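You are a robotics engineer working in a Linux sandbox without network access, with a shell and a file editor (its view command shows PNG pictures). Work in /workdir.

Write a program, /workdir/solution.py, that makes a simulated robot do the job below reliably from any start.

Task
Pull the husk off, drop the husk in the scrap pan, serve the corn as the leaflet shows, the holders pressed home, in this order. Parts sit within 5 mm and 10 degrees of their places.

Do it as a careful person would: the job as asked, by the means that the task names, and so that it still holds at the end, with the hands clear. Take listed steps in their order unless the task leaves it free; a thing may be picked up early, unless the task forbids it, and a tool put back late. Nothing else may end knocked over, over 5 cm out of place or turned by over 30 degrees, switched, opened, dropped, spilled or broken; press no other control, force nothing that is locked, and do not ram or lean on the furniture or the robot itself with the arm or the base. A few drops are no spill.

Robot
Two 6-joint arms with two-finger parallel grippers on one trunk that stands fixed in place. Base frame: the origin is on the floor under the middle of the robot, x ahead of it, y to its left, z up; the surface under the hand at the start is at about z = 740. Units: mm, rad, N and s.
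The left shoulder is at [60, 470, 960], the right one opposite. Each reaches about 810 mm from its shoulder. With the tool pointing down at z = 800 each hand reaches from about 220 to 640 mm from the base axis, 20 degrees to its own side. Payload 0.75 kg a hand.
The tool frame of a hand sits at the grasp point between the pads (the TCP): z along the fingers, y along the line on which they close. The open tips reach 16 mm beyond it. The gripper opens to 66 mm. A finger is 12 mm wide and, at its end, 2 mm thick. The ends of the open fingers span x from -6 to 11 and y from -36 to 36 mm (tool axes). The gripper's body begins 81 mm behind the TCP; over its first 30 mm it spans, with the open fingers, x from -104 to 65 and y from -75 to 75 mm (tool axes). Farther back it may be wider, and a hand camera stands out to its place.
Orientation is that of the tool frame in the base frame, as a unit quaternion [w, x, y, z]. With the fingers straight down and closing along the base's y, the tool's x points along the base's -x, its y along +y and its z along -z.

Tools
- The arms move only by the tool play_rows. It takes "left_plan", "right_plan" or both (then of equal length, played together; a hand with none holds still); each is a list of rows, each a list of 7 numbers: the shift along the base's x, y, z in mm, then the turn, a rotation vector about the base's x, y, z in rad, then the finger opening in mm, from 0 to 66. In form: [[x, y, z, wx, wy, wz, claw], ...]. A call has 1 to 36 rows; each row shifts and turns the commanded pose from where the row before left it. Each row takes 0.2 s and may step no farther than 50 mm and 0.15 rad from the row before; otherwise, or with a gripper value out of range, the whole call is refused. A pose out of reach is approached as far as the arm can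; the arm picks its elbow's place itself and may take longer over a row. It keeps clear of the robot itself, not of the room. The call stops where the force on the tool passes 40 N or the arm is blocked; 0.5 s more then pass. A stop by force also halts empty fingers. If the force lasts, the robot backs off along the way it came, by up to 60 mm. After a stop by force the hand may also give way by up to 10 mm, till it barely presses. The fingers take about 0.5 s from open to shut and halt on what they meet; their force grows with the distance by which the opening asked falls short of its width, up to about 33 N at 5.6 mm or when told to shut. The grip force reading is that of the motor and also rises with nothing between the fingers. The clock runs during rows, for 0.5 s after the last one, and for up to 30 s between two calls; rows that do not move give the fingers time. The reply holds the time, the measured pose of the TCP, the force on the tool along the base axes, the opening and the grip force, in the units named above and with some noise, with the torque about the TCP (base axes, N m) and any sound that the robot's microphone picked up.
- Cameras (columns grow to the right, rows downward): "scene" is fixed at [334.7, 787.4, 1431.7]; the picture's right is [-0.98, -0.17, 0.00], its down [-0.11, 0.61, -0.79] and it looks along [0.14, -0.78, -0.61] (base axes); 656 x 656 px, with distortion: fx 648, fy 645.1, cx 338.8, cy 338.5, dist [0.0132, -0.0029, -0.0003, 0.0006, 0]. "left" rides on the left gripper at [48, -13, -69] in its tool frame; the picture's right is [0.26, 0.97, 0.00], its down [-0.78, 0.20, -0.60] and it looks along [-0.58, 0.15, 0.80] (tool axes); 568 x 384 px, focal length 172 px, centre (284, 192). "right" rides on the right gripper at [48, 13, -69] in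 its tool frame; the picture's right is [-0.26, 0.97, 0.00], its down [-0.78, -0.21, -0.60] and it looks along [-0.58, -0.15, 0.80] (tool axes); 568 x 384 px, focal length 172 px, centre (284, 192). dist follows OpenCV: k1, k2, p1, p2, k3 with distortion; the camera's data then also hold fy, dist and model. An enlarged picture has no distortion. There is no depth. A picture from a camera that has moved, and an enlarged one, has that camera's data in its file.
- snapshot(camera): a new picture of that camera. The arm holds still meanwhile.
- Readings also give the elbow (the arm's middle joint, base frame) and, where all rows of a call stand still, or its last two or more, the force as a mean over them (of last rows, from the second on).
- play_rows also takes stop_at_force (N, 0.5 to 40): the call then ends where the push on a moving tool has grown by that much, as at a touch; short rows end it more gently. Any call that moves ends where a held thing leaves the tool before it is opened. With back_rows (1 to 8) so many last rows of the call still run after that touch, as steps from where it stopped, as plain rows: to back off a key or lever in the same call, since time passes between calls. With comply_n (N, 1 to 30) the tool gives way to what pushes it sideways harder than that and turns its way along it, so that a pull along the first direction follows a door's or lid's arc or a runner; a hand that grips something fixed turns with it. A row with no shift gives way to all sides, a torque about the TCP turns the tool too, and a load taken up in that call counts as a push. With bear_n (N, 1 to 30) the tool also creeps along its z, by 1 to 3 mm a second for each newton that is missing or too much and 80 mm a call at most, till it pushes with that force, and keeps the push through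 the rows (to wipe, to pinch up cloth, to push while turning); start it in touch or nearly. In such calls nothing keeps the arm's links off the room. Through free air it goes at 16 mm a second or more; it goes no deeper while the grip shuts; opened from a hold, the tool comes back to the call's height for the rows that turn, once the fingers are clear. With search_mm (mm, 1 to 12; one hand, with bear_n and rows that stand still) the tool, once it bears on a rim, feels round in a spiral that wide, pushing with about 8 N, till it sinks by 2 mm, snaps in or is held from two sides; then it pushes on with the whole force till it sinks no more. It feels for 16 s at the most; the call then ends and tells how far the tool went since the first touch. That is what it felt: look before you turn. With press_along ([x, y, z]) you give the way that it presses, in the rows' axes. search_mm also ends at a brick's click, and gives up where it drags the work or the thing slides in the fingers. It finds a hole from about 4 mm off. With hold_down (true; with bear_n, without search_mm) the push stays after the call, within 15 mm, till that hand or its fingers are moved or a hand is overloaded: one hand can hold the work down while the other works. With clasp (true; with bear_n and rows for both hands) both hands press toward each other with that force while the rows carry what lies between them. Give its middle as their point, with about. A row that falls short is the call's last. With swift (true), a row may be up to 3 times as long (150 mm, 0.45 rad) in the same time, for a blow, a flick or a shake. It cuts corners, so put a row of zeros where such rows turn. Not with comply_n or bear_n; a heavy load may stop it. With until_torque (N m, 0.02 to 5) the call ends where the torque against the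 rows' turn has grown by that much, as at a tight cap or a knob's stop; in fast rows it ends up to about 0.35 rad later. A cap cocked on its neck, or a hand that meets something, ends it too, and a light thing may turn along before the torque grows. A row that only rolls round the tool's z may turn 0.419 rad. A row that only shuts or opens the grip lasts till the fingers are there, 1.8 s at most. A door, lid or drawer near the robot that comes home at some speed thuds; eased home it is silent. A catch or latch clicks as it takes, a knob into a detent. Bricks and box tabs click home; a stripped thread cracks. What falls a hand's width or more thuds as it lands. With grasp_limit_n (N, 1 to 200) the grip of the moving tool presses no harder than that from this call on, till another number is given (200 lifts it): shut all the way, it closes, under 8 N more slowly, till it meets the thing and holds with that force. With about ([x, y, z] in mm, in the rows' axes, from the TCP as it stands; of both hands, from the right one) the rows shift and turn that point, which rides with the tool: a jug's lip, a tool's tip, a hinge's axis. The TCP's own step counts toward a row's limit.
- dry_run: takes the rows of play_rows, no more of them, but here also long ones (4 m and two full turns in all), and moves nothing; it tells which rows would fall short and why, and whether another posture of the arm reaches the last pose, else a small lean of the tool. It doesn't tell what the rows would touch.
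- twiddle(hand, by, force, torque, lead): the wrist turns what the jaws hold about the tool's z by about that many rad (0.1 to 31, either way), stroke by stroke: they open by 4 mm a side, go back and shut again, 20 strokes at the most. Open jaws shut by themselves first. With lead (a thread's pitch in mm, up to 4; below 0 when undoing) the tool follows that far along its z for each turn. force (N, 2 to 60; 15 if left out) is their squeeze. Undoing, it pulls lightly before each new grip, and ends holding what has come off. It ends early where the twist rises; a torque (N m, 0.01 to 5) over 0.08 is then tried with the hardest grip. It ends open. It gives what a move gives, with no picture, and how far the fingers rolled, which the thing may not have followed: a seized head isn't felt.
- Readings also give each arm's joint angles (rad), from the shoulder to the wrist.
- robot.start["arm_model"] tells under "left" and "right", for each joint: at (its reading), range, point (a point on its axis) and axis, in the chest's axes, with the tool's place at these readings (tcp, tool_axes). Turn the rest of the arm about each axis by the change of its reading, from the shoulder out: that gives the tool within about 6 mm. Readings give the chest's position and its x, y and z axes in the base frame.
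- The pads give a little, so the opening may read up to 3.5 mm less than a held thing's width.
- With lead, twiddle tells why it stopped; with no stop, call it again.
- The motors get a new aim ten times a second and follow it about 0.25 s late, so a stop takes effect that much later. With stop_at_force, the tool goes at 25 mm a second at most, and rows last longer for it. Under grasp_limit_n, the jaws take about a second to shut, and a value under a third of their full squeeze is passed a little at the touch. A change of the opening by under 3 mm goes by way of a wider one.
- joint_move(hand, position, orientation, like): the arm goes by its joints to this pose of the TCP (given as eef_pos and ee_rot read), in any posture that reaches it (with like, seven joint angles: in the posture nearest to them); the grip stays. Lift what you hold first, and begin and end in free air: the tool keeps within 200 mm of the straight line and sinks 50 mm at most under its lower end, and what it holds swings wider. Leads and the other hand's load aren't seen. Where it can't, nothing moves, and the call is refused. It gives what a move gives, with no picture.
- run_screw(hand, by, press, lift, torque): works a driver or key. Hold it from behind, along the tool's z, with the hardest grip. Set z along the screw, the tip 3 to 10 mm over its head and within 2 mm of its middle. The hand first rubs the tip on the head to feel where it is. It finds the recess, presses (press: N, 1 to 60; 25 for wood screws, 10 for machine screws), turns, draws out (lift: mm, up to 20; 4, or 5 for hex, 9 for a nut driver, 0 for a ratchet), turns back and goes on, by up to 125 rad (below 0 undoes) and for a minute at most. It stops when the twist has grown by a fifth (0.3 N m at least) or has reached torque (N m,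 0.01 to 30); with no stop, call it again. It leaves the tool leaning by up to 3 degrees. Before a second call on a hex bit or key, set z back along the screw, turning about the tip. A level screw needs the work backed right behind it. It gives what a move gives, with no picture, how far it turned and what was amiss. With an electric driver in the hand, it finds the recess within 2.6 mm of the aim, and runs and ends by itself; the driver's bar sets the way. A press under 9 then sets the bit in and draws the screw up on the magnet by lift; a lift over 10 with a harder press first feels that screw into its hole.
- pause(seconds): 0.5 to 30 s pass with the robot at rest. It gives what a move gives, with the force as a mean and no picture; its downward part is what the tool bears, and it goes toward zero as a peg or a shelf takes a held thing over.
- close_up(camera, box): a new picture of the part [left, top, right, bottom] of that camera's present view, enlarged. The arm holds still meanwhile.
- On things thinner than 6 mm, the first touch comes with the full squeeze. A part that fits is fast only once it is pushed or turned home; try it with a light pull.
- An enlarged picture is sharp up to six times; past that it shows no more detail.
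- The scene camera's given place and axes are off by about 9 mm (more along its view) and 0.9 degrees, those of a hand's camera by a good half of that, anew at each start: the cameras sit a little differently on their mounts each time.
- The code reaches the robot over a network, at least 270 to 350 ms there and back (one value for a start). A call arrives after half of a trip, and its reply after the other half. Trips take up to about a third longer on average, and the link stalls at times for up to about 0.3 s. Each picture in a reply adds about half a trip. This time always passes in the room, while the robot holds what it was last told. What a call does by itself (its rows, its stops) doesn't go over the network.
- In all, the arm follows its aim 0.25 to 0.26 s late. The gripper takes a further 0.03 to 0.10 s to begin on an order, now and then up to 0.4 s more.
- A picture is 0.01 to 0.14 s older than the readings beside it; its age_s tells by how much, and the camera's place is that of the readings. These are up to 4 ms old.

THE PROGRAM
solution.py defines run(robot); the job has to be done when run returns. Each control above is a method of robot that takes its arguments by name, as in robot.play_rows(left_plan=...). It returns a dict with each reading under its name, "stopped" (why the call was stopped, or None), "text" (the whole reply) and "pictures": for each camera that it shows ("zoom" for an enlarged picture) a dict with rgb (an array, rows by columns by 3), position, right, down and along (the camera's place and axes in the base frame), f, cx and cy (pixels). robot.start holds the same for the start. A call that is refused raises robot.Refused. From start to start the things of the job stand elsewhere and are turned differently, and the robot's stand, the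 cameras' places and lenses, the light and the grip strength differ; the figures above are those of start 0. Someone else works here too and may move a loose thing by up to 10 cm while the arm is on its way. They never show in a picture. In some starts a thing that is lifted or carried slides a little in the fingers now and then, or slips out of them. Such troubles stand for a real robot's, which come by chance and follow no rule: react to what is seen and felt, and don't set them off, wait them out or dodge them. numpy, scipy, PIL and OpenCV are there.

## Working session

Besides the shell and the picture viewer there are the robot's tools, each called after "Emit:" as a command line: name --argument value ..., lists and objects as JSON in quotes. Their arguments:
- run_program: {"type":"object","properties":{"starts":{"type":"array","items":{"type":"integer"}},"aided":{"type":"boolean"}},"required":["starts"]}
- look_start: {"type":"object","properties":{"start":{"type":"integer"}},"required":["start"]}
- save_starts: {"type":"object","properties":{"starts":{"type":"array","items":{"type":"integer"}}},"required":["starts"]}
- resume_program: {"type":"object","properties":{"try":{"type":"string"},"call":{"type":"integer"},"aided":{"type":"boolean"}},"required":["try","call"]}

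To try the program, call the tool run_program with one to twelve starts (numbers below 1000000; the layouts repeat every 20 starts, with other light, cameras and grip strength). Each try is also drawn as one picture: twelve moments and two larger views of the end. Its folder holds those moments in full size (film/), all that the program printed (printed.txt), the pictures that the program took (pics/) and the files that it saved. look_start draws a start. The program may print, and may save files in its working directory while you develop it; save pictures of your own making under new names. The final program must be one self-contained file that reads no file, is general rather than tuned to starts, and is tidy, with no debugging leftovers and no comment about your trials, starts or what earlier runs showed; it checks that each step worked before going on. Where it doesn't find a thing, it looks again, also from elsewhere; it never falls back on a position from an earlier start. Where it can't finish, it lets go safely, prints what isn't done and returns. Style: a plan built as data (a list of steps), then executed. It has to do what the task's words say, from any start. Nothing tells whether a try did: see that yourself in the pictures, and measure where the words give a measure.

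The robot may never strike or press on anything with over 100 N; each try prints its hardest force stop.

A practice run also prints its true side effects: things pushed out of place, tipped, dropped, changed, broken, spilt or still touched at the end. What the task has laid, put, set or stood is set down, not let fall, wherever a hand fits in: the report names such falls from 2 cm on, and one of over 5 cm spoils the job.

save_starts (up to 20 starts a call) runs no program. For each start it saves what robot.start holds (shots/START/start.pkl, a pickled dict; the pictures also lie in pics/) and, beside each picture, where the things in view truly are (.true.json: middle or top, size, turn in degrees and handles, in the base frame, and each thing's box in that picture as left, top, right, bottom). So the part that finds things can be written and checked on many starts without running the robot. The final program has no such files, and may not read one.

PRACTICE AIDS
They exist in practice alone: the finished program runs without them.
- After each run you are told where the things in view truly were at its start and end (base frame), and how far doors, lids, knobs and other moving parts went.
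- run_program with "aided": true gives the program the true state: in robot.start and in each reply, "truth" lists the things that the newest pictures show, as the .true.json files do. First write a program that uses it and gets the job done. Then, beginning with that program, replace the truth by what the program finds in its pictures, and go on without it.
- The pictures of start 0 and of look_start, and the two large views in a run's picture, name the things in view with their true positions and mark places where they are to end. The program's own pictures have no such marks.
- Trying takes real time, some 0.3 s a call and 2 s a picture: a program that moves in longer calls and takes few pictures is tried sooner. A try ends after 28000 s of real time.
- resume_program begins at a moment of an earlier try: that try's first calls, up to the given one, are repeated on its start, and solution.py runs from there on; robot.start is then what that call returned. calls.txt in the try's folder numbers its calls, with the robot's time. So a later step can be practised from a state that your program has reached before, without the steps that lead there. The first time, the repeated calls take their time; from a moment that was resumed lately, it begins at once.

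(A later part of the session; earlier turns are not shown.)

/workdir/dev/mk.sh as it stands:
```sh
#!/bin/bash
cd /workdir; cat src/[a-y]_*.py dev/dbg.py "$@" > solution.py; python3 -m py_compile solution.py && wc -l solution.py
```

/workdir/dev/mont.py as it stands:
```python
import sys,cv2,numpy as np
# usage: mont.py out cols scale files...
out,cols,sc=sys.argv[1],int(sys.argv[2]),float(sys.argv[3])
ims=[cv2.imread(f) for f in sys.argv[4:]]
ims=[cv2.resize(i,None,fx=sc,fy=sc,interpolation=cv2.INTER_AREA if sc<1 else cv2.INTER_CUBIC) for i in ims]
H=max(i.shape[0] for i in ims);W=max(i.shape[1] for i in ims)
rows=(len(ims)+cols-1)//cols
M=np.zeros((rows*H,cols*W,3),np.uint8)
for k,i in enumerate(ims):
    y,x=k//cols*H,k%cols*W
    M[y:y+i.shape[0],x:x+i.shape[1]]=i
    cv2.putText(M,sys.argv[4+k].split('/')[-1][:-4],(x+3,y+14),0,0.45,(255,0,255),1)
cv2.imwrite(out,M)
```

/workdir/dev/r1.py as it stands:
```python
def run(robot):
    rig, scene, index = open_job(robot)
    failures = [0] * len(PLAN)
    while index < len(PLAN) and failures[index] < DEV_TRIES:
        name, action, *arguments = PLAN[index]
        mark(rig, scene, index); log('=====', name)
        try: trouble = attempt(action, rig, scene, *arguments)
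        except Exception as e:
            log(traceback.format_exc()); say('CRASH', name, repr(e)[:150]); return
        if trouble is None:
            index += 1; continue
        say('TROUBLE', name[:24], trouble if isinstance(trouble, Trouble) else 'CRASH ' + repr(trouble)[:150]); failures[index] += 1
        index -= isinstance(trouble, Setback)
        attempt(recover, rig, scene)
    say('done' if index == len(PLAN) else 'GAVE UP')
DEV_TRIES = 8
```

```bash
cd /workdir && cat src/n_handle.py
```

```text
# ---------------------------------------------------------------- looking things up

LOOKOUTS = [("right", 450, -290), ("left", 440, 255), ("right", 430, -70), ("left", 430, 70),
            ("right", 380, -380), ("left", 380, 390), ("right", 540, -200), ("left", 540, 200),
            ("right", 330, -170), ("left", 330, 170), ("left", 520, 400)]
FOOT = {HOLDER: BLOCK_TOP, CROCK: BOARD_TOP + CROCK_HALF}      # the height of the frames of things that stand


def lookouts(rig, near):
    """Yields pictures of the table from one place after another, those near a point first, and their middles."""
    for side, x, y in sorted(LOOKOUTS, key=lambda spot: np.hypot(spot[1] - near[0], spot[2] - near[1])):
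        arm = getattr(rig, side)
        rig.go(arm, viewpoint(arm, vec(x, y, TABLE + 35), 90, 12, 0, 370))
        yield rig.look(arm), vec(x, y, 0)


def new_things(known, kind, fits, least):
    """Things for the good fits that do not belong to any known one, best first."""
    found = []
    for fit in sorted(fits, key=lambda fit: -fit.quality):
        core = fit.pose.outer(np.outer(kind.ends.mean() + np.ptp(kind.ends) * vec(-0.3, 0, 0.3), UP))
        if fit.quality > least and all(other.distance(core).min() > 0 for other in known + found):
            found.append(Thing(kind, fit.pose))
    return found


def row_frame(things, heading):
    """The frame on the table under the middle of things in rows; its x lies along them, near this heading."""
    points = np.array([thing.pose.p for thing in things]) * [1, 1, 0]
    middle = points.mean(0)
    lengthwise = heading_of(np.linalg.svd(points - middle)[2][0])
    return planar(*middle[:2], heading + wrap(2 * (lengthwise - heading)) / 2)


def survey_right(rig, scene):
    """Finds the pan, and the holders in their block. The crock is left to be looked for, beside the block first."""
    for view, spot in lookouts(rig, vec(450, -400)):
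        scene.pan = scene.pan or find_pan(view, spot + [50, 0, 0])
        fits = find_standing(view, HOLDER, spot + BLOCK_TOP * UP, 220, 8)
        holders = new_things([], HOLDER, fits, 0.25)
        log("holders", [round(f.quality, 2) for f in fits], scene.pan and scene.pan.p)
        if scene.pan and len(holders) == 8:
            block = row_frame(holders, 90 * DEG) * Pose(np.zeros(3), rot_z(-90 * DEG))
            if all(np.all(np.abs(block.inner(h.pose.p)[:2]) < BLOCK_HALF[:2] - 10) for h in holders):
                scene.block, scene.tray = block, block.shifted(-36 * block.R[:, 1])
                scene.things += holders
                scene.lost.append(Thing(CROCK, block.shifted(-136 * block.R[:, 1])))
                return
    raise Trouble("the pan and the eight holders were not found")


def survey_left(rig, scene):
    """Finds the ear, the bare cobs and their board."""
    for view, spot in lookouts(rig, vec(440, 280)):
        found = []
        for kind, count in ((EAR, 1), (COB, 3)):
            fits = find_lying(view, kind, spot + (BOARD_TOP + kind.rest) * UP, 220, 6)
            log(kind.name, [round(f.quality, 2) for f in fits])
            found += new_things(found, kind, fits, 0.3)[:count]
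        if len(found) == 4:
            row = row_frame(found[1:], 0)
            scene.board = row.shifted(row.R @ vec(-39, 38, 0))
            scene.things += found
            return
    raise Trouble("the ear and the three bare cobs were not found")


def candidates(rig, kind, near):
    """Yields pictures, with the fits of this kind in them. Each lookout first enlarges the place round a point."""
    def fits(view, spot, reach):
        standing = find_standing(view, kind, spot + FOOT[kind] * UP, reach, 14) if kind in FOOT else []
        if kind is CROCK:
            yield view, standing
        lying = find_lying(view, kind, spot + (TABLE + 8 + kind.rest) * UP, reach, 12)
        yield view, lying if kind is CROCK else standing + lying

    near = near * [1, 1, 0]
    for view, spot in lookouts(rig, near):
        if view.shows(view.project(near + BOARD_TOP * UP), 20):
            enlarged = rig.look_closely(view.arm, near + turned_part((BOARD_TOP, 120 + np.ptp(kind.ends) / 2)))
            yield from fits(enlarged, near, 120)
        yield from fits(view, spot, 220)


def search(rig, scene, kind, near):
    """Looks from one place after another until no thing of this kind is lost, or all places are tried."""
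    for view, fits in candidates(rig, kind, near):
        log("search", kind.name, view.name[:4], [round(f.quality, 2) for f in fits])
        for thing in new_things(scene.things, kind, fits, 0.22):
            lost = [other for other in scene.lost if other.kind is kind]
            if lost and confirm(rig, scene, view, thing):
                scene.things.append(thing)
                scene.lost.remove(lost[0])
        if not any(other.kind is kind for other in scene.lost):
            return


def in_line(others, view, kind, pose):
    """Whether one of the others is seen in the same direction as the middle of a thing in this pose."""
    middle = pose.outer(kind.ends.mean() * UP)
    sight = middle + np.outer(np.arange(-70, 70, 4), unit(view.pose.p - middle))
    return any(other.distance(sight).min() < 0 for other in others)


def confirm(rig, scene, view, thing):
    """Tells by an enlarged picture whether a thing is there, and is not just a known one seen against the table."""
    if not thing.upright or thing.kind is CROCK:
        middle = thing.kind.ends.mean() * UP
        pixel, rest = view.project(thing.pose.outer(middle)), scene.at_rest(thing.kind, thing.pose)
        thing.pose = rest.shifted(view.on_plane(pixel, rest.outer(middle)[2]) - rest.outer(middle))
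    if in_line([other for other in scene.things if other.kind is thing.kind], view, thing.kind, thing.pose):
        return False
    # The husk in the pan and the pale block can look like a cob.
    ground = scene.support(thing.pose.outer([thing.kind.ends.mean() * UP]))[0]
    if ground == PAN_FLOOR and thing.kind is not HUSK or ground == BLOCK_TOP and thing.kind is COB:
        return False
    fit = fit_round(rig.look_closely(view.arm, thing.surroundings()), thing.kind, thing.pose,
                    STANDING if thing.upright else LYING)
    log("confirm", thing.kind.name, round(fit.quality, 2), fit.pose.p, fit.pose.R[:, 2])
    thing.pose = fit.pose
    least = 0.54 if thing.kind is CROCK and not thing.upright else 0.4
    return bool(new_things(scene.things, thing.kind, [fit], least))


def find(rig, scene, kind):
    """The loose things of a kind; lost ones are looked for first."""
    for thing in scene.lost:
        if thing.kind is kind:
            search(rig, scene, kind, thing.pose.p)
            break
    if not scene.loose(kind):
        raise Trouble(f"no {kind.name} was found")
    return scene.loose(kind)


def mislay(scene, *things):
    for thing in things:
        if thing in scene.things:
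            scene.things.remove(thing)
            scene.lost.append(thing)


def slid_poses(arm, far=True):
    """Poses to which what a hand holds may have come by turning between the pads; if far, by sliding as well."""
    pads = Pose(vec(PAD_X, 0, 7), np.eye(3))
    slides = itertools.product((0, -7, 7), (0, 5)) if far else [(0, 0)]
    turns = [0] if arm.thing.kind is CROCK else [0, -10, 10, -20, 20]
    return [arm.pose * pads * Pose(vec(x, 0, z), rot_y(a * DEG)) * pads.inverse() * arm.held
            for x, z in slides for a in turns]


def see(rig, scene, arm, thing):
    """Looks at a thing from close by and puts its pose right. Returns whether it was seen."""
    kind, resting = thing.kind, thing in scene.things
    doubt = IN_THE_AIR if not resting else STANDING if thing.upright else LYING
    if (doubt is LYING or kind is CROCK) and not thing.placed:
        thing.pose = scene.at_rest(kind, thing.pose)
    view, stuck = rig.look(arm), kind is HOLDER and thing.placed
    fits = [fit_stuck(view, thing.pose) if stuck else fit_round(view, kind, thing.pose, doubt)]
    others = [other for other in scene.things if other is not thing and other.kind is kind]
    # Glare takes up to half the outline of a holder that is seen from its end.
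    least, sure = (0.42, 0.6) if kind is not HOLDER else (0.27, 0.33) if doubt is STANDING else (0.35, 0.6)
    if resting and not thing.placed and fits[0].quality < sure:
        nearby = (find_standing if thing.upright else find_lying)(view, kind, thing.pose.p, 120, 4)
        fits += [fit for fit in nearby if not in_line(others, view, kind, fit.pose)]
    elif not resting and fits[0].quality < least + 0.1:
        fits += [fit_round(view, kind, pose, doubt) for pose in slid_poses(rig.other(arm))]
    found = new_things(others, kind, fits, least)
    log("see", kind.name, view.name[:4], [round(f.quality, 2) for f in fits[:3]], found and (found[0].pose.p - thing.pose.p).round(1))
    if found:
        axis = found[0].axis * (np.sign(found[0].axis @ thing.axis) if kind in (COB, CROCK) else 1)
        thing.pose = along(found[0].pose.p, axis)
    return bool(found)


def see_again(rig, scene, arm, thing):
    """Looks once more at a thing that was not made out: from a little higher, and with the hand wide open."""
    claw, arm.claw = arm.claw, 66
    rig.move(arm, arm.raised(arm.pose, arm.lowest(arm.pose) + 25), speed=60)
    arm.claw = claw
    return see(rig, scene, arm, thing)


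def see_held(rig, arm, view=None):
    """Looks how a thing sits in the fingers, in which it may have turned or slid."""
    thing = arm.thing
    thing.pose = arm.pose * arm.held
    view = view or rig.look_closely(arm, thing.surroundings())
    for far in (False, True):
        fit = best(fit_held(view, thing.kind, pose) for pose in slid_poses(arm, far))
        if fit.quality > 0.62:
            break
    log("held", thing.kind.name, view.name[:4], round(fit.quality, 2), (arm.pose.inverse() * fit.pose).p - arm.held.p, np.round(np.arccos(-(arm.pose.inverse() * fit.pose).R[2, 2]) / DEG))
    if fit.quality > 0.35:
        thing.pose, arm.held = fit.pose, arm.pose.inverse() * fit.pose


def see_server(rig, scene, view):
    """Puts the server's pose right as this picture shows it. Returns whether it was seen about where it stood."""
    known, spread = scene.server, vec(5, 5, 1.5, 0.004, 0.004, 0.02)
    held = [Thing(arm.thing.kind, arm.pose * arm.held) for arm in rig.arms if arm.thing]
    feature = server_feature(view, [thing.seen_from(known) for thing in scene.things + held])

    def fitted(x, shift, reaches):
        return EdgeFit(view, lambda x: known.nudged(x * spread).inverse() * view.pose,
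                       x + np.r_[shift, 0, 0, 0] / spread, [feature], reaches)

    # Its edges lie so close together that a fit can settle on the next one.
    rough = best(fitted(0, mm * known.R[:, 0], (7, 4, 2)) for mm in (0, -7, 7))
    fits = {mm: fitted(rough.x, mm * known.R[:, 1], (2.5, 1.6, 1.2)) for mm in (0, -5.5, 5.5)}
    fit = fits[max(fits, key=lambda mm: fits[mm].score - abs(mm))]
    log("server", view.name[:4], round(fit.share, 2), round(fit.score), fit.x * spread * [1, 1, 1, 57, 57, 57])
    if fit.share < 0.3 or fit.score < 15:
        return False
    across = np.abs(fit.points[:, 1]) > GROOVE_END - 1
    if fit.good[across].sum() < 0.35 * across.sum() - 1:
        return False
    seen, middle = known.nudged(fit.x * spread), fit.points[fit.good].mean(0)
    under, yaw = view.on_plane(view.project(seen.outer(middle)), TABLE + middle[2]), heading_of(seen.R[:, 0])
    scene.move_server(planar(*(under - rot_z(yaw) @ middle)[:2], yaw))
    return True


def find_server(rig, scene):
    """Looks for the server from other places: where it stood, or else anywhere."""
    for view, _ in lookouts(rig, scene.server.p):
        if see_server(rig, scene, view):
            return
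        served = [thing.seen_from(scene.server) for thing in scene.things if thing.placed]
        fit = seek_server(view, doubt=0.3, served=served)
        if fit:
            home = scene.server.inverse() * scene.server_found
            scene.move_server(fit.server)
            see_server(rig, scene, view)
            scene.server_found = scene.server * home
            return
    raise Trouble("the server was not found")


def check_server(rig, scene, arm):
    """Looks how the server stands from where a hand is, and returns the picture.

    If the server isn't made out, it is looked for from elsewhere, and the hand comes back to it."""
    view, beside = rig.look(arm), scene.server.inverse() * arm.pose
    if not see_server(rig, scene, view):
        find_server(rig, scene)
        rig.go(arm, scene.server * beside)
        view = rig.look(arm)
        see_server(rig, scene, view)
    return view


# ---------------------------------------------------------------- taking and leaving

def choose_grip(scene, arm, thing, grips, place=None):
    """The roomiest of the ways that grips(place) lists to take a thing, with its opening; or None."""
    place = place or thing.pose
    for width in (OPENING[thing.kind], LET_GO[thing.kind]):
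        grip = roomiest(grips(place), lambda grip: scene.squeeze(
            arm, [grip.pose(place, away) for away in (0, 0.5, 1)], width, [thing]))
        if grip:
            grip.width = width
            return grip
    return None


def first_in_reach(scene, arms, things, grips):
    """The first of these things that one of these hands can take, with that hand."""
    for thing, arm in itertools.product(things, arms):
        if choose_grip(scene, arm, thing, grips):
            return arm, thing
    raise Trouble("what is needed next is out of reach")


def approach(rig, scene, arm, thing, grips, spying):
    """Brings the open hand close to a thing, by sight, and returns the grip to take it with."""
    def come(options):
        grip = choose_grip(scene, arm, thing, options)
        if grip is None:
            raise Trouble(f"the {arm.side} hand cannot get at the {thing.kind.name}")
        arm.claw = grip.width
        rig.go(arm, grip.pose(thing.pose, 1), alone=thing in scene.loose(thing.kind))
        return grip

    for _ in range(4):
        grip, expected = come(spying or grips), thing.pose
        if not (see(rig, scene, arm, thing) or thing in scene.things and see_again(rig, scene, arm, thing)):
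            mislay(scene, *[thing] * (not thing.placed))
            raise Trouble(f"the {thing.kind.name} is not where it was")
        if np.linalg.norm(thing.pose.p - expected.p) < 14 and thing.axis @ expected.R[:, 2] > 0.98:
            return come(grips) if spying else grip
        if thing in scene.loose(HOLDER) and thing.upright:
            mislay(scene, *[holder for holder in scene.loose(HOLDER) if holder.upright])
            raise Trouble("the holders do not stand as they did")
    raise Trouble(f"the {thing.kind.name} does not keep still")


def take(rig, scene, arm, thing, grips, spying=None):
    """Takes hold of a thing.

    grips(pose) lists the ways to do so, the best first. The hand looks from where it starts, or else from where
    one of the spying grips would start."""
    grip = approach(rig, scene, arm, thing, grips, spying)
    narrow, wide = GRIPPED[thing.kind]
    try:
        rig.move(arm, grip.pose(thing.pose, 0.7), grip.pose(thing.pose), speed=55)
        rig.settle(arm, grip.pose(thing.pose))
        if not narrow < rig.grip(arm, 0) < wide:
            raise Trouble(f"the {arm.side} hand missed the {thing.kind.name}")
    except Trouble:
        log("missed", arm.width)
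        mislay(scene, *[thing] * (thing.kind is HOLDER and not thing.placed))
        rig.grip(arm, grip.width)
        rig.move(arm, grip.pose(thing.pose, 1), speed=55, free=False)
        raise
    log("shut", arm.side, thing.kind.name, arm.width, arm.error)
    seen = arm.pose.inverse() * thing.pose
    arm.thing, arm.held = thing, along(seen.p * [1, 0, 1], seen.R[:, 2] * [1, 0, 1])
    if thing in scene.things:
        scene.things.remove(thing)


def let_go(rig, scene, arm, back=0, up=0):
    """Opens the hand and draws it away, back along its fingers and up."""
    thing, arm.thing, arm.bound = arm.thing, None, False
    if thing is not rig.other(arm).thing:
        thing.pose = along((arm.pose * arm.held).p, (arm.pose * arm.held).R[:, 2])
        scene.things.append(thing)
    rig.grip(arm, LET_GO[thing.kind])
    rig.move(arm, arm.pose.shifted(up * UP - back * arm.pose.R[:, 2]), speed=90, free=False)
    return thing


def slipped(arm):
    return arm.thing and arm.width < GRIPPED[arm.thing.kind][0]


def check_hold(*arms):
    for arm in arms:
        if slipped(arm):
            raise Trouble(f"the {arm.thing.kind.name} slipped out of the {arm.side} hand")


def hand_over(rig, scene, giver, place, wrist, grips):
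    """One hand holds its thing out in a place, and the other takes it. If that fails twice, it is laid down."""
    taker, thing = rig.other(giver), giver.thing
    thing.offers += 1
    if thing.offers % 3 == 0:
        empty_hand(rig, scene, giver)
        raise Trouble(f"the {thing.kind.name} cannot be passed on as it is held")
    rig.go(giver, aim(giver.held, place, wrist))
    check_hold(giver)
    thing.pose = giver.pose * giver.held
    take(rig, scene, taker, thing, grips)
    let_go(rig, scene, giver, back=50)
    check_hold(taker)


def choose_setting(scene, arm, kind, grips, place):
    """The grip with which a hand can best set a thing down in a place, and how tight that is."""
    def squeeze(grip):
        return scene.squeeze(arm, [grip.pose(place).shifted(up * UP) for up in (1.5, 20, 45)], LET_GO[kind])

    grip = roomiest(grips, squeeze)
    return grip, squeeze(grip) if grip else np.inf


def carry(rig, scene, arm, pose):
    """Lifts what the hand holds and takes it to a pose, as low over the table as it can go."""
    start, cargo = arm.pose, arm.held.outer(arm.thing.kind.points)
    for rise in range(24, 80, 12):
        first = start.shifted(rise * UP)
        last = pose.shifted(max(first.p[2] - pose.p[2], 0) * UP)
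        way = [first.towards(last, t) for t in np.linspace(0, 1, 30)]
        smooth = np.linalg.norm(rotvec(pose.R @ start.R.T)) < 100 * DEG and not arm.astray
        if smooth and scene.squeeze(arm, way, arm.width, cargo=cargo) < 10:
            rig.give_way(arm, pose)
            rig.move(arm, first, last, pose, speed=130)
            break
    else:
        rig.go(arm, pose)
    check_hold(arm)


def set_down(rig, arm, wrist, place):
    """Lowers what the hand holds until it is in a place, or meets something."""
    pose = aim(arm.held, place, wrist)
    rig.move(arm, pose.shifted(np.clip(arm.pose.p[2] - pose.p[2], 22, 45) * UP), pose.shifted(21 * UP), speed=45)
    if arm.error[2] > 8:
        raise Trouble(f"something is in the way of the {arm.thing.kind.name}")
    least_lag = arm.error[2]
    for height in (18.5, 16, *range(14, -9, -2)):
        rig.ease({arm: arm.steer(pose.shifted(height * UP), UP)})
        lag = arm.error[2]
        least_lag = min(least_lag, lag)
        log("down", height, arm.error, arm.force)
        if height + lag < 1.5 or lag > max(least_lag + 4, 2.5):
            break
    check_hold(arm)
    log("set down", height, (arm.pose * arm.held).p - place.p, arm.force)


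def stands_in_hand(arm):
    """Whether what a hand holds is gripped from its top."""
    return arm.thing.kind in FOOT and abs(arm.held.R[2, 2]) > 0.62


def free_places(scene, kind, axes, near):
    """Yields poses with one of these axes in which a thing rests flat and clear of all else, near a point first."""
    spots = [vec(x, y, 0) for x in range(290, 560, 12) for y in range(-380, 381, 6 if len(axes) == 1 else 12)]
    for spot, axis in itertools.product(sorted(spots, key=lambda spot: np.linalg.norm((spot - near)[:2])), axes):
        body = along(spot, axis).outer(kind.points[::4])
        margin = -5 if kind is CROCK and axis[2] else 8
        heights = scene.support(body + margin * unit((body - body.mean(0)) * [1, 1, 0]))
        lift = heights[0] - (body[:, 2].min() if axis[2] else -kind.rest)
        on_pegs = heights[0] == BOARD_TOP and np.abs(scene.board.inner(body)[:, 1:2] - PEG_ROWS).min() < 11
        flat = np.all(heights == heights[0]) and heights[0] in (TABLE, BLOCK_TOP, BOARD_TOP)
        if flat and not (kind in FOOT and on_pegs) and body[:, 0].min() > 270:
            if scene.distances(body + (lift + 12) * UP).min() > 7:
                yield along(spot + lift * UP, axis)


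def put_aside(rig, scene, arm, near, hardship=lambda place: 0):
    """Sets what a hand holds down in a free place near a point; hardship(place) tells how unfit one is."""
    kind, standing = arm.thing.kind, stands_in_hand(arm)

    def setting(place):
        if standing:
            grips = standing_grips(arm.held, heading_of(place.p - SHOULDER[arm.side]), 30, 0, 0, 15)
            place = place.shifted((SPIKE if kind is HOLDER else 0) * UP)
        else:
            grips = [Grip(arm.held, UP)]
            tips = grips[0].pose(place).outer(hand_points(arm.width))[:, 2].min()
            place = place.shifted(np.clip(place.p[2] - kind.rest + 1 - tips, 0, 15) * UP)
        return place, *choose_setting(scene, arm, kind, grips, place)

    axes = [UP] if standing else [level(a * DEG) for a in (90, -90, 180)]
    settings = (setting(place) for place in free_places(scene, kind, axes, near))
    chosen = roomiest(list(itertools.islice((s for s in settings if s[1]), 25)), lambda s: s[2] + hardship(s[0]))
    if chosen is None:
        raise Trouble(f"there is no place to set the {kind.name} down")
    place, grip, _ = chosen
    log("aside", place.p, place.R[:, 2])
    carry(rig, scene, arm, grip.pose(place).shifted(22 * UP))
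    set_down(rig, arm, grip.wrist, place)
    thing = let_go(rig, scene, arm, up=50)
    if kind is CROCK:
        thing.pose = scene.at_rest(kind, thing.pose)
    elif standing:
        mislay(scene, thing)


def empty_hand(rig, scene, arm):
    if arm.thing:
        put_aside(rig, scene, arm, vec(380, -200 * INWARD[arm.side], 0))
```

```bash
cd /workdir && P=runs/047_start158/pics; python3 dev/mont.py dev/m1.png 3 0.75 $P/434_left.png $P/464_zoom.png $P/466_zoom.png $P/467_zoom.png $P/472_left.png $P/473_right.png $P/477_left.png $P/478_right.png $P/484_zoom.png $P/486_zoom.png $P/488_zoom.png $P/497_left.png
```

```text
(no output)
```

View /workdir/dev/m1.png

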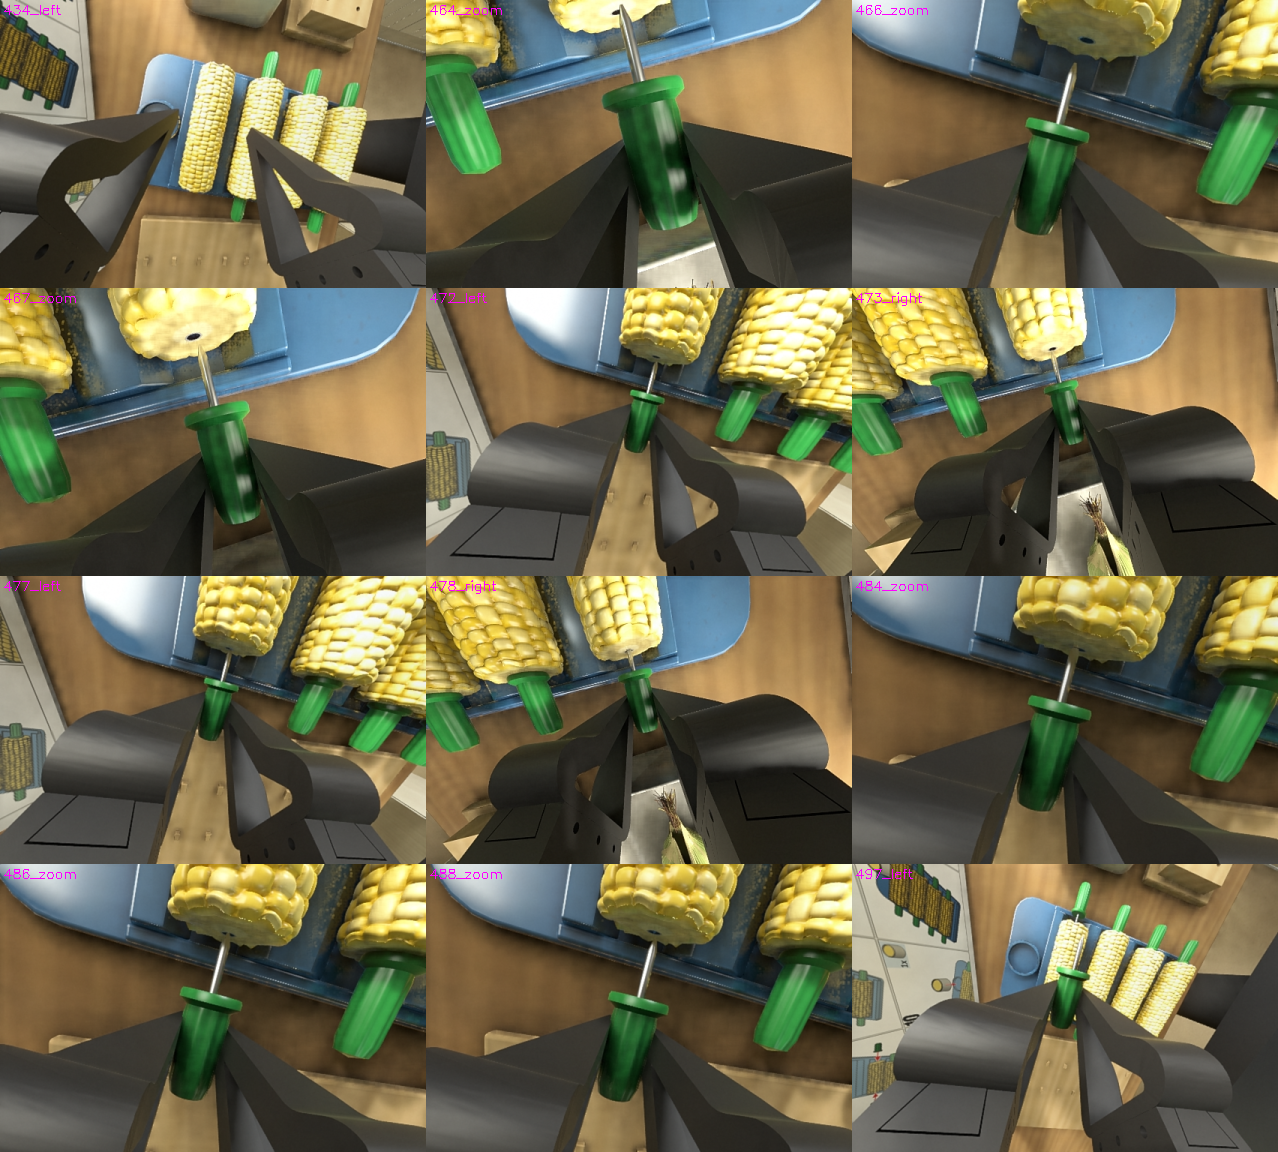

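```bash
cd /workdir && P=runs/047_start158/pics; python3 dev/mont.py dev/m1.png 3 0.75 $P/498_left.png $P/499_zoom.png $P/501_zoom.png $P/519_left.png $P/541_left.png $P/567_left.png; dev/mk.sh dev/r1.py; grep -n "def find_hole" -A42 src/e_things.py; grep -n "def fit_stuck" -A32 src/e_things.py; grep -n "def cob_shift" -A32 src/e_things.py;  grep -n "def roomiest" -A22 src/*.py
```

```text
2817 solution.py
278:def find_hole(view, guess, outward, leeway):
279-    """The ray to the dark dot in a cob's end face, no farther aside from a guessed point than the leeway; or None."""
280-    face, step = along(guess, outward), 0.25
281-    u, v = np.meshgrid(np.arange(-16, 16, step), np.arange(-34, 34, step))
282-    pixels = view.project(face.outer(np.stack([u, v, 0 * u], -1)))
283-    image = cv2.GaussianBlur(view.sample(view.image, pixels), (0, 0), 0.5 / step)
284-    corn = (2 * image[..., 0] - image[..., 2]) * view.shows(pixels)
285-    ring = np.sort([np.roll(corn, np.round(p[:2] / step).astype(int), (0, 1)) for p in circle(0, 4.5, 12)], 0)[2]
286-    contrast = (ring - corn) / (ring + 0.1) * view.shows(pixels, 8) * (np.abs(u) < leeway) * (np.abs(v) < 29)
287-    top = np.unravel_index(contrast.argmax(), u.shape)
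288-    if contrast[top] < 0.2:
289-        return None
290-    dark = np.clip(0.7 * ring[top] + 0.3 * corn[top] - corn, 0, 0.3 * (ring[top] - corn[top]))
291-    dark *= np.hypot(u - u[top], v - v[top]) < 4
292-    return unit(face.outer(vec((dark * u).sum(), (dark * v).sum(), 0) / dark.sum()) - view.pose.p)
293-
294-
295-def cob_shift(before, after, hole, outward):
296-    """How far outward a cob has moved between two pictures, by its end face and the kernels on top; or None."""
297-    def details(view, points):
298-        return view.sample(view.image - cv2.GaussianBlur(view.image, (0, 0), 7), view.project(points))
299-
300-    angle, length = np.meshgrid(np.arange(-0.7, 0.7, 0.025), np.arange(-15, 0, 0.5))
301-    top = np.stack([COB_RADIUS * np.sin(angle), COB_RADIUS * np.cos(angle), length], -1).reshape(-1, 3)
302-    u, v = np.meshgrid(np.arange(-23, 23, 0.6), np.arange(-14, 23, 0.8))
303-    beside_spike = (np.hypot(u, v) < 22.5) & ((np.abs(u) > 4.5) | (v > 6))
304-    face = along(hole, outward)
305-    points = face.outer(np.vstack([top, np.stack([u, v, 0 * u], -1)[beside_spike]]))
306-    points = points[before.shows(before.project(points), 3)]
307-    if len(points) < 300:
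308-        return None
309-    shifts = np.array([(x, 0, z) for x in np.linspace(-1.4, 1.4, 5) for z in np.arange(-12, 12, 0.3)])
310-    moved = points + (shifts @ face.R.T)[:, None]
311-    shown = after.shows(after.project(moved))[..., None]
312-    a, b = details(before, points[None]) * shown, details(after, moved) * shown
313-    likeness = (a * b).sum((1, 2)) / np.sqrt((a * a).sum((1, 2)) * (b * b).sum((1, 2)) + 1e-9)
314-    log("likeness %.2f" % likeness.max(), round(shifts[likeness.argmax(), 2], 1))
315-    return shifts[likeness.argmax(), 2] if likeness.max() > 0.28 else None
190:def fit_stuck(view, guess):
191-    """Fits a holder that sticks in a cob, by the part of its handle that the cob does not hide."""
192-    def handle(eye):
193-        edges = silhouette(HOLDER.parts, eye, 0.8)
194-        return edges[edges[:, 2] > HANDLE / 2]
195-
196-    view = view.coarser(max(1, HOLDER.rough / 2 * view.f / np.linalg.norm(guess.p - view.pose.p)))
197-    features = [(unhidden(view, handle), colour_step(holder_green))]
198-    fit = best(fit_pose(view, guess.shifted(mm * guess.R[:, 2]), LYING, features, (8, 5, 3, 2.2, 2.2))
199-               for mm in (0, -6, 8, 15))
200-    if fit.score:
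201-        tip = fit.points[:, 2] > HANDLE - 5.1
202-        fit.quality = min(fit.share, fit.good[tip].sum() / (tip.sum() + 4))
203-    return fit
204-
205-
206-def box_distance(points, half, radius=0.0):
207-    """Signed distance to a box round the origin, with these half sizes and rounded edges."""
208-    out = np.abs(points) - half + radius
209-    return np.linalg.norm(np.maximum(out, 0), axis=-1) + np.minimum(out.max(-1), 0) - radius
210-
211-
212-def patches(view, colour, near, reach, half, radius, yaws=(0,), count=8):
213-    """Level frames round a point in which a rounded box stands out in a colour, with its contrast, best first."""
214-    step = max(1.5, min(half) / 14)
215-    size = int((np.hypot(*half) + 12) / step)
216-    span = step * np.arange(-int(reach / step) - size, int(reach / step) + size + 1)
217-    ground = near + np.stack([*np.meshgrid(span, span), np.zeros((len(span),) * 2)], -1)
218-    pixels = view.project(ground)
219-    seen = (view.shows(pixels) & (view.sample(finger_mask(view).astype(np.uint8), pixels) == 0)).astype(np.float32)
220-    value = colour(view.sample(view.image, pixels)).astype(np.float32) * seen
221-    stencil = (ground - near)[len(span) // 2 - size:, len(span) // 2 - size:][:2 * size + 1, :2 * size + 1]
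222-    contrasts = []
295:def cob_shift(before, after, hole, outward):
296-    """How far outward a cob has moved between two pictures, by its end face and the kernels on top; or None."""
297-    def details(view, points):
298-        return view.sample(view.image - cv2.GaussianBlur(view.image, (0, 0), 7), view.project(points))
299-
300-    angle, length = np.meshgrid(np.arange(-0.7, 0.7, 0.025), np.arange(-15, 0, 0.5))
301-    top = np.stack([COB_RADIUS * np.sin(angle), COB_RADIUS * np.cos(angle), length], -1).reshape(-1, 3)
302-    u, v = np.meshgrid(np.arange(-23, 23, 0.6), np.arange(-14, 23, 0.8))
303-    beside_spike = (np.hypot(u, v) < 22.5) & ((np.abs(u) > 4.5) | (v > 6))
304-    face = along(hole, outward)
305-    points = face.outer(np.vstack([top, np.stack([u, v, 0 * u], -1)[beside_spike]]))
306-    points = points[before.shows(before.project(points), 3)]
307-    if len(points) < 300:
308-        return None
309-    shifts = np.array([(x, 0, z) for x in np.linspace(-1.4, 1.4, 5) for z in np.arange(-12, 12, 0.3)])
310-    moved = points + (shifts @ face.R.T)[:, None]
311-    shown = after.shows(after.project(moved))[..., None]
312-    a, b = details(before, points[None]) * shown, details(after, moved) * shown
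313-    likeness = (a * b).sum((1, 2)) / np.sqrt((a * a).sum((1, 2)) * (b * b).sum((1, 2)) + 1e-9)
314-    log("likeness %.2f" % likeness.max(), round(shifts[likeness.argmax(), 2], 1))
315-    return shifts[likeness.argmax(), 2] if likeness.max() > 0.28 else None
src/f_scene.py:122:def roomiest(options, squeeze):
src/f_scene.py-123-    """The option with the least squeeze, earlier ones being favoured; None if none will do."""
src/f_scene.py-124-    costs = [squeeze(option) + 0.7 * rank for rank, option in enumerate(options)]
src/f_scene.py-125-    return options[np.argmin(costs)] if costs and min(costs) < np.inf else None
```

View /workdir/dev/m1.png

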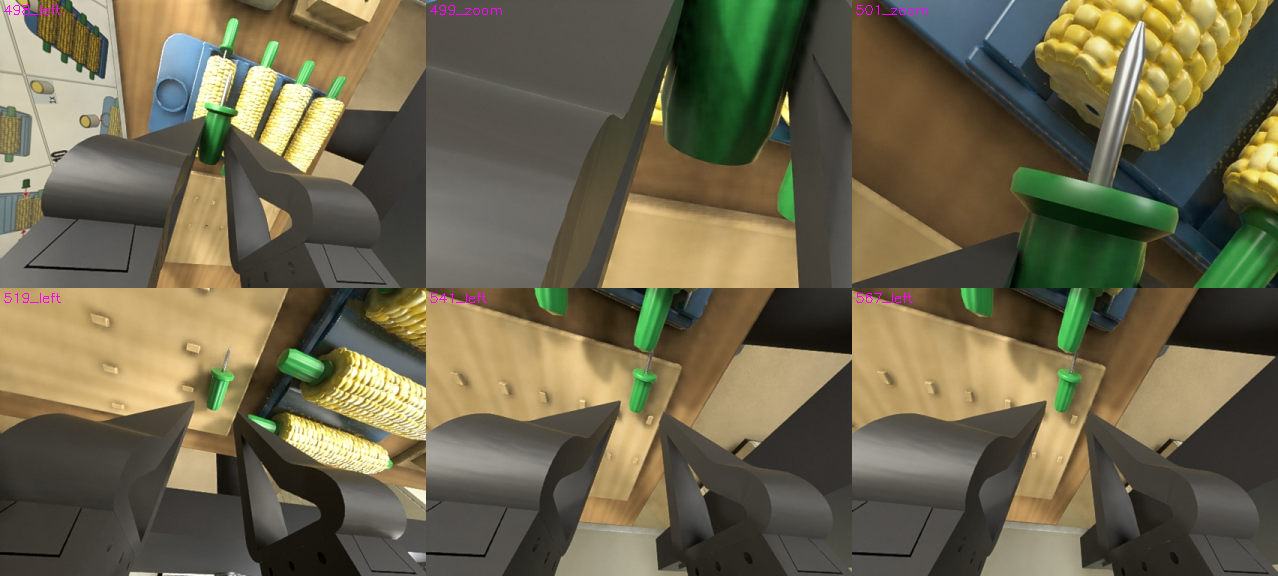

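Emit:
run_program --starts '[158]'

```text
start 158: the program ran to its end; ended at 1007 s after 535 calls; force stops 0; side effects: none; picture: runs/048_start158/film.png
truly, at the start (base frame, mm): husk middle [330.0, 315.0, 778.0], turned -91.0 degrees; scrap pan inside top [515.0, -273.0, 744.0], turned 91.0 degrees; corn server middle [454.0, -13.0, 749.0], turned -93.0 degrees; trimmed cob middle [330.0, 248.0, 778.0], turned 91.0 degrees; trimmed cob middle [407.0, 257.0, 774.0], turned -95.0 degrees; trimmed cob middle [484.0, 257.0, 774.0], turned -95.0 degrees; trimmed cob middle [561.0, 257.0, 774.0], turned -96.0 degrees; butter crock middle [360.0, -371.0, 770.0], turned -91.0 degrees; corn holder middle [340.0, -167.0, 786.0], turned -91.0 degrees; corn holder middle [339.0, -213.0, 786.0], turned -91.0 degrees; corn holder middle [338.0, -259.0, 786.0], turned -91.0 degrees; corn holder middle [337.0, -305.0, 786.0], turned -91.0 degrees; corn holder middle [388.0, -168.0, 786.0], turned -91.0 degrees; corn holder middle [387.0, -214.0, 786.0], turned -91.0 degrees; corn holder middle [386.0, -260.0, 786.0], turned -91.0 degrees; corn holder middle [385.0, -306.0, 786.0], turned -91.0 degrees
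truly, at the end (base frame, mm): husk middle [512.0, -267.0, 771.0], turned 3.0 degrees; scrap pan inside top [515.0, -273.0, 744.0], turned 91.0 degrees; corn server middle [452.0, 25.0, 749.0], turned -94.0 degrees; trimmed cob middle [327.0, 34.0, 771.0], turned -4.0 degrees; trimmed cob middle [390.0, 27.0, 770.0], turned -120.0 degrees; trimmed cob middle [454.0, 24.0, 770.0], turned -4.0 degrees; trimmed cob middle [518.0, 22.0, 770.0], turned -4.0 degrees; butter crock middle [585.0, 15.0, 766.0], turned 34.0 degrees; corn holder middle [321.0, -51.0, 770.0], turned 176.0 degrees; corn holder middle [383.0, -57.0, 770.0], turned 176.0 degrees; corn holder middle [448.0, -61.0, 770.0], turned 176.0 degrees; corn holder middle [513.0, -63.0, 770.0], turned 176.0 degrees; corn holder middle [333.0, 118.0, 770.0], turned -5.0 degrees; corn holder middle [396.0, 112.0, 770.0], turned -6.0 degrees; corn holder middle [460.0, 108.0, 770.0], turned -4.0 degrees; corn holder middle [524.0, 107.0, 770.0], turned -4.0 degrees
[1007s #535] done
```

```bash
cd /workdir && cat dev/lib.py && sed -n 1,75p src/c_view.py && grep -n "LINE_UP\|^SPIKE\|HANDLE\b.*=" src/*.py | head; cat runs/047_start158/pics/484_zoom.json
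```

```text
import pickle,glob,time,json,sys
exec(''.join(open(f).read() for f in sorted(glob.glob('/workdir/src/[a-y]_*.py'))))
def log(*a):
    if VERB: print(*a)
VERB=True
np.set_printoptions(precision=2,suppress=True,linewidth=200)
def start(st): return pickle.load(open(f'/workdir/shots/{st}/start.pkl','rb'))
def things(st): return json.load(open(f'/workdir/shots/{st}/pics/000_scene.true.json'))['things']
class FakeArm: pass
def loadv(f):
    """view saved by the harness"""
    f=f.replace('.png','').replace('.pkl',''); d=pickle.load(open(f+'.pkl','rb')); R=d['R']
    v=View(dict(rgb=cv2.imread(f+'.png')[:,:,::-1],f=d['f'],cx=d['centre'][0],cy=d['centre'][1],position=d['p'],right=R[:,0],down=R[:,1],along=R[:,2]))
    v.arms={}
    for side,a in d['arms'].items():
        arm=Arm.__new__(Arm); arm.side=side; arm.reading=a['reading']; arm.offset=a['offset']; arm.mount=Pose(a['mp'],a['mR']); arm.width=a['width']; arm.thing=None; arm.held=a.get('held') and Pose(*a['held']); v.arms[side]=arm
    if d['side']: v.arm=v.arms[d['side']]; v.reading=v.arm.reading; v.width=v.arm.width
    v.truth=d['truth']; v.server=d['server'] and Pose(*d['server']); v.name=f; v.d=d
    return v
def rectify(v,P,ur,vr,s):
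    u=np.arange(ur[0],ur[1],1/s); w=np.arange(vr[1],vr[0],-1/s); U,V=np.meshgrid(u,w)
    im=v.sample(v.rgb,v.project(P.outer(np.stack([U,V,0*U],-1)))).copy()
    for a in range(int(np.ceil(ur[0]/10)*10),int(ur[1]),10):
        x=int((a-ur[0])*s); cv2.line(im,(x,0),(x,8),(255,0,0),1)
        if a%20==0: cv2.putText(im,str(a),(x-10,20),0,.35,(255,0,0),1)
    for a in range(int(np.ceil(vr[0]/10)*10),int(vr[1]),10):
        y=int((vr[1]-a)*s); cv2.line(im,(0,y),(8,y),(255,0,0),1); cv2.putText(im,str(a),(10,y+4),0,.35,(255,0,0),1)
    return im
def save(im,f='/workdir/dev/m1.png'): cv2.imwrite(f,im[:,:,::-1])
def g1(p): return sorted(glob.glob('/workdir/runs/'+p))
def draw(v,fit,im=None,s=1):
    im=cv2.resize(v.rgb,None,fx=s,fy=s,interpolation=cv2.INTER_CUBIC) if im is None else im
    if fit is not None and fit.score>0:
        for p,g in zip(fit.at,fit.good): cv2.circle(im,(int(p[0]*s),int(p[1]*s)),1,(255,0,255) if g else (255,0,0),-1)
    return im
def label(im,t): cv2.putText(im,str(t),(3,12),0,.42,(255,0,255),1); return im
def grid(ims,c):
    ims=list(ims); ims+=[0*ims[0]]*(-len(ims)%c); return np.vstack([np.hstack(ims[i:i+c]) for i in range(0,len(ims),c)])
import os
def gains_of(run,side):
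    f=f'{run}/gains_{side}.npy'
    if not os.path.exists(f):
        vs=[loadv(g) for g in sorted(glob.glob(run+f'/v*_{side}_calibrate.png'))]
        if not vs: return np.ones(3)
        gs=[]
        for v in vs:
            fit=seek_server(v)
            if fit: gs.append(white_balance([v],fit.server))
        np.save(f,np.median(gs,0))
    return np.load(f)
def loadb(f):
    v=loadv(f)
    if v.arm:
        g=v.d['arms'][v.arm.side].get('gains')
        v.balance(gains_of(os.path.dirname(f),v.arm.side) if g is None else g)
        k=v.d['arms'][v.arm.side].get('kind')
        if k: v.cargo=(v.arm.pose*v.arm.held).outer({k.name:k for k in (HOLDER,COB,HUSK,CROCK,EAR)}[k].points)
    return v
_src=open('/workdir/dev/dbg.py').read(); KINDS={k.name:k for k in (HOLDER,COB,HUSK,CROCK,EAR)}
exec(_src[_src.index('def thaw'):_src.index('def mark')])
def state(run,call=None):
    fs=sorted(glob.glob(f'/workdir/runs/{run}/state*.pkl'),key=lambda f:int(f.split('state')[-1][:-4]))
    top,memo,i,_=pickle.load(open(fs[-1] if call is None else f'/workdir/runs/{run}/state{call}.pkl','rb')); scene,L,R=thaw(top,memo,{})
    rig=Rig.__new__(Rig); rig.left,rig.right,rig.arms=L,R,(L,R); return rig,scene


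# ---------------------------------------------------------------- pictures

class View:
    """A picture with its camera. The camera's frame has x to the right, y down and z along the view."""

    def __init__(self, picture):
        self.rgb = np.ascontiguousarray(picture["rgb"])
        self.f, self.centre = picture["f"], vec(picture["cx"], picture["cy"])
        self.height, self.breadth = self.rgb.shape[:2]
        if "dist" in picture:
            lens = np.array([[self.f, 0, self.centre[0] - 0.5], [0, picture["fy"], self.centre[1] - 0.5], [0, 0, 1]])
            ideal = lens.copy()
            ideal[1, 1] = self.f
            self.rgb = cv2.undistort(self.rgb, lens, np.array(picture["dist"], float), None, ideal)
        u, _, v = np.linalg.svd(np.stack([picture["right"], picture["down"], picture["along"]], 1))
        self.pose = Pose(picture["position"], u @ v)
        self.image = cv2.GaussianBlur(np.sqrt(self.rgb.astype(np.float32) / 255), (0, 0), 0.7)
        self.arm = self.cargo = None

    def balance(self, gains):
        """Takes out the colour cast; glare stays white."""
        glare = np.clip((self.image.min(-1, keepdims=True) - 0.85) / 0.12, 0, 1)
        self.image = (self.image * (gains + glare * (1 - gains))).astype(np.float32)

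    def coarser(self, times):
        """The same view with pixels so many times as wide."""
        view = copy.copy(self)
        view.image = cv2.resize(self.image, None, fx=1 / times, fy=1 / times, interpolation=cv2.INTER_AREA)
        view.f, view.centre, (view.height, view.breadth) = self.f / times, self.centre / times, view.image.shape[:2]
        return view

    def pixel(self, points):
        """Where points given in the camera's frame are seen."""
        return self.centre + self.f * points[..., :2] / np.maximum(points[..., 2:], 1e-3)

    def project(self, points):
        return self.pixel(self.pose.inner(points))

    def ray(self, pixels):
        flat = (np.asarray(pixels, float) - self.centre) / self.f
        return np.concatenate([flat, np.ones(flat.shape[:-1] + (1,))], -1)

    def on_plane(self, pixels, z):
        """The points at height z that are seen in these pixels."""
        d = self.ray(pixels) @ self.pose.R.T
        return self.pose.p + d * (z - self.pose.p[2]) / np.minimum(d[..., 2:], -1e-3)

    def shows(self, pixels, margin=2):
        return np.all((pixels > margin) & (pixels < vec(self.breadth, self.height) - margin), -1)

    def sample(self, image, pixels):
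        at = (np.clip(pixels, -1e4, 1e4) - 0.5).astype(np.float32).reshape(len(pixels), -1, 2)
        values = cv2.remap(image, at[..., 0], at[..., 1], cv2.INTER_LINEAR, borderMode=cv2.BORDER_REPLICATE)
        return values.reshape(pixels.shape[:-1] + image.shape[2:])


def segment(a, b, count):
    """Edge samples (point, tangent) along a straight edge."""
    a, b = vec(*a), vec(*b)
    t = (np.arange(count)[:, None] + 0.5) / count
    return np.hstack([a + (b - a) * t, np.tile(unit(b - a), (count, 1))])


def circle(centre, radius, count):
    """Edge samples along a circle about the z axis."""
    a = np.arange(count) * 2 * np.pi / count
    return np.hstack([centre + radius * np.stack([np.cos(a), np.sin(a), 0 * a], 1),
                      np.stack([-np.sin(a), np.cos(a), 0 * a], 1)])


def turned_part(*profile):
    """Corner points of a convex round part, from (z, radius) pairs."""
    return np.vstack([circle(vec(0, 0, z), radius, 32)[:, :3] for z, radius in profile])
src/e_things.py:57:SPIKE, HANDLE = 20.0, 40.0
src/q_serve.py:6:LINE_UP = SPIKE + 5     # the gap between collar and cob at which a holder is lined up
src/q_serve.py:37:        pose = aim(PRESS_GRIP, along(groove.p + (COB_END + LINE_UP) * out, out), UP)
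src/r_holders.py:112:            return scene.squeeze(self.arm, [self.pose(LINE_UP), self.pose(4)], self.arm.width, scene.served)
src/r_holders.py:122:        rig.go(arm, self.pose(LINE_UP + 3, 32 * UP), alone=False)
src/r_holders.py:127:        rig.move(arm, self.pose(LINE_UP + 4, 32 * UP), self.pose(LINE_UP + 2), speed=50)
src/r_holders.py:229:            rig.follow({end.arm: end.arm.line(end.pose(end.moved + LINE_UP + 2)) for end in missed}, 25, free=False)
{"position": [541.3, 120.6, 860.6], "right": [-0.9682, -0.2388, 0.074], "down": [-0.2079, 0.9334, 0.2924], "along": [-0.1389, 0.2677, -0.9534], "f": 317.0, "cx": 256.3, "cy": 262.1, "age_s": 0.027}
```

```bash
cd /workdir && grep -n "def look" -A22 src/b_arm.py src/c_view.py src/d_server.py | head -90; grep -n "def fit_held" -A22 src/e_things.py; grep -n "def in_hand" -A12 src/*.py; cat runs/0{37,38,48}_start*/log.txt | grep -a " hole " | awk '{print $0}' | head -5; cat runs/0{37,38,48}_start*/log.txt | grep -ac " hole "; grep -ac "not see the hole" runs/0[2-4]*/printed.txt | grep -v ":0"
```

```text
src/b_arm.py:283:    def look(self, arm=None, box=None):
src/b_arm.py-284-        """A picture from a hand's camera (with its true pose) or from the scene camera."""
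src/b_arm.py-285-        name = arm.side if arm else "scene"
src/b_arm.py-286-        if box is None:
src/b_arm.py-287-            picture = self.robot.snapshot(camera=name)["pictures"][name]
src/b_arm.py-288-        else:
src/b_arm.py-289-            picture = self.robot.close_up(camera=name, box=[int(b) for b in box])["pictures"]["zoom"]
src/b_arm.py-290-        view = View(picture)
src/b_arm.py-291-        if arm:
src/b_arm.py-292-            reading = inverse(arm.side, view.pose * arm.given_mount.inverse())
src/b_arm.py-293-            arm.reading = arm.reading if reading is None else reading
src/b_arm.py-294-            view.arm, view.reading, view.width = arm, arm.reading, arm.width
src/b_arm.py-295-            view.pose = arm.pose * arm.mount
src/b_arm.py-296-            view.balance(arm.gains)
src/b_arm.py-297-            if arm.thing:
src/b_arm.py-298-                view.cargo = (arm.pose * arm.held).outer(arm.thing.kind.points)
src/b_arm.py-299-        return view
src/b_arm.py-300-
src/b_arm.py:301:    def look_closely(self, arm, points):
src/b_arm.py-302-        """An enlarged picture of the place round these points."""
src/b_arm.py-303-        pixels = arm.lens.pixel((arm.pose * arm.mount).inner(points))
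src/b_arm.py-304-        size = vec(arm.lens.breadth, arm.lens.height)
src/b_arm.py-305-        half = size / 2 * np.clip((np.ptp(pixels, axis=0) / size).max(), 0.2, 1)
src/b_arm.py-306-        middle = np.clip((pixels.min(0) + pixels.max(0)) / 2, half, size - half)
src/b_arm.py-307-        return self.look(arm, np.r_[middle - half, middle + half])
160:def fit_held(view, kind, guess):
161-    """Fits a thing in the camera's own hand.
162-
163-    Of a holder, the collar and the handle's end stand clear, and the curve of the collar's rim tells its tilt.
164-    The crock is seen from its top, which does not tell its tilt; it hangs as it stood."""
165-    def ends(eye):
166-        edges = silhouette(HOLDER.parts, eye, 0.4)
167-        beside_spike = np.abs(np.cross(unit(eye.p * [1, 1, 0]), edges[:, :3])[:, 2]) > 3
168-        return edges[(edges[:, 2] < 4.5) & beside_spike | (edges[:, 2] > HANDLE - 2.5)]
169-
170-    def rim(eye):
171-        return COLLAR_RIM[COLLAR_RIM[:, :2] @ unit(eye.p[:2]) > 4]
172-
173-    def sides(profile):
174-        green = np.pad(greenness(profile), ((0, 0), (2, 2)), "edge")
175-        return green[:, :-6], green[:, 6:], profile[:, 2:] - profile[:, :-2]
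176-
177-    def green_ends(profile):
178-        inner, outer, step = sides(profile)
179-        return np.linalg.norm(step, axis=-1) * (inner - outer > 0.03)
180-
181-    def green_brightens(profile):
182-        inner, outer, step = sides(profile)
src/g_grips.py:11:def in_hand(angle, at, depth):
src/g_grips.py-12-    """The pose in the tool's frame of a round thing that is gripped at its own z = at, so deep beyond the TCP.
src/g_grips.py-13-
src/g_grips.py-14-    Its -z makes this angle (degrees) with the fingers, toward the camera's side."""
src/g_grips.py-15-    R = rot_y(angle * DEG + np.pi)
src/g_grips.py-16-    return Pose(vec(PAD_X, 0, depth) - at * R[:, 2], R)
src/g_grips.py-17-
src/g_grips.py-18-
src/g_grips.py-19-def aim(held, place, wrist):
src/g_grips.py-20-    """The tool pose that has a held round thing in a place, with the wrist off to this side of its axis."""
src/g_grips.py-21-    def frame(z, side):
src/g_grips.py-22-        x = unit(side - (side @ z) * z)
src/g_grips.py-23-        return np.stack([x, np.cross(z, x), z], 1)
[283s #133] hole left v033 [ 0.7 -1.2  0. ]
[283s #134] hole right v034 [-0. -1.  0.]
[308s #153] hole left v039 [-0.5  0.8  0. ]
[451s #233] hole left v056 [ 1.  -0.6  0. ]
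[451s #234] hole right v057 [0.4 0.2 0. ]
89
runs/021_start51/printed.txt:1
runs/047_start158/printed.txt:1
```

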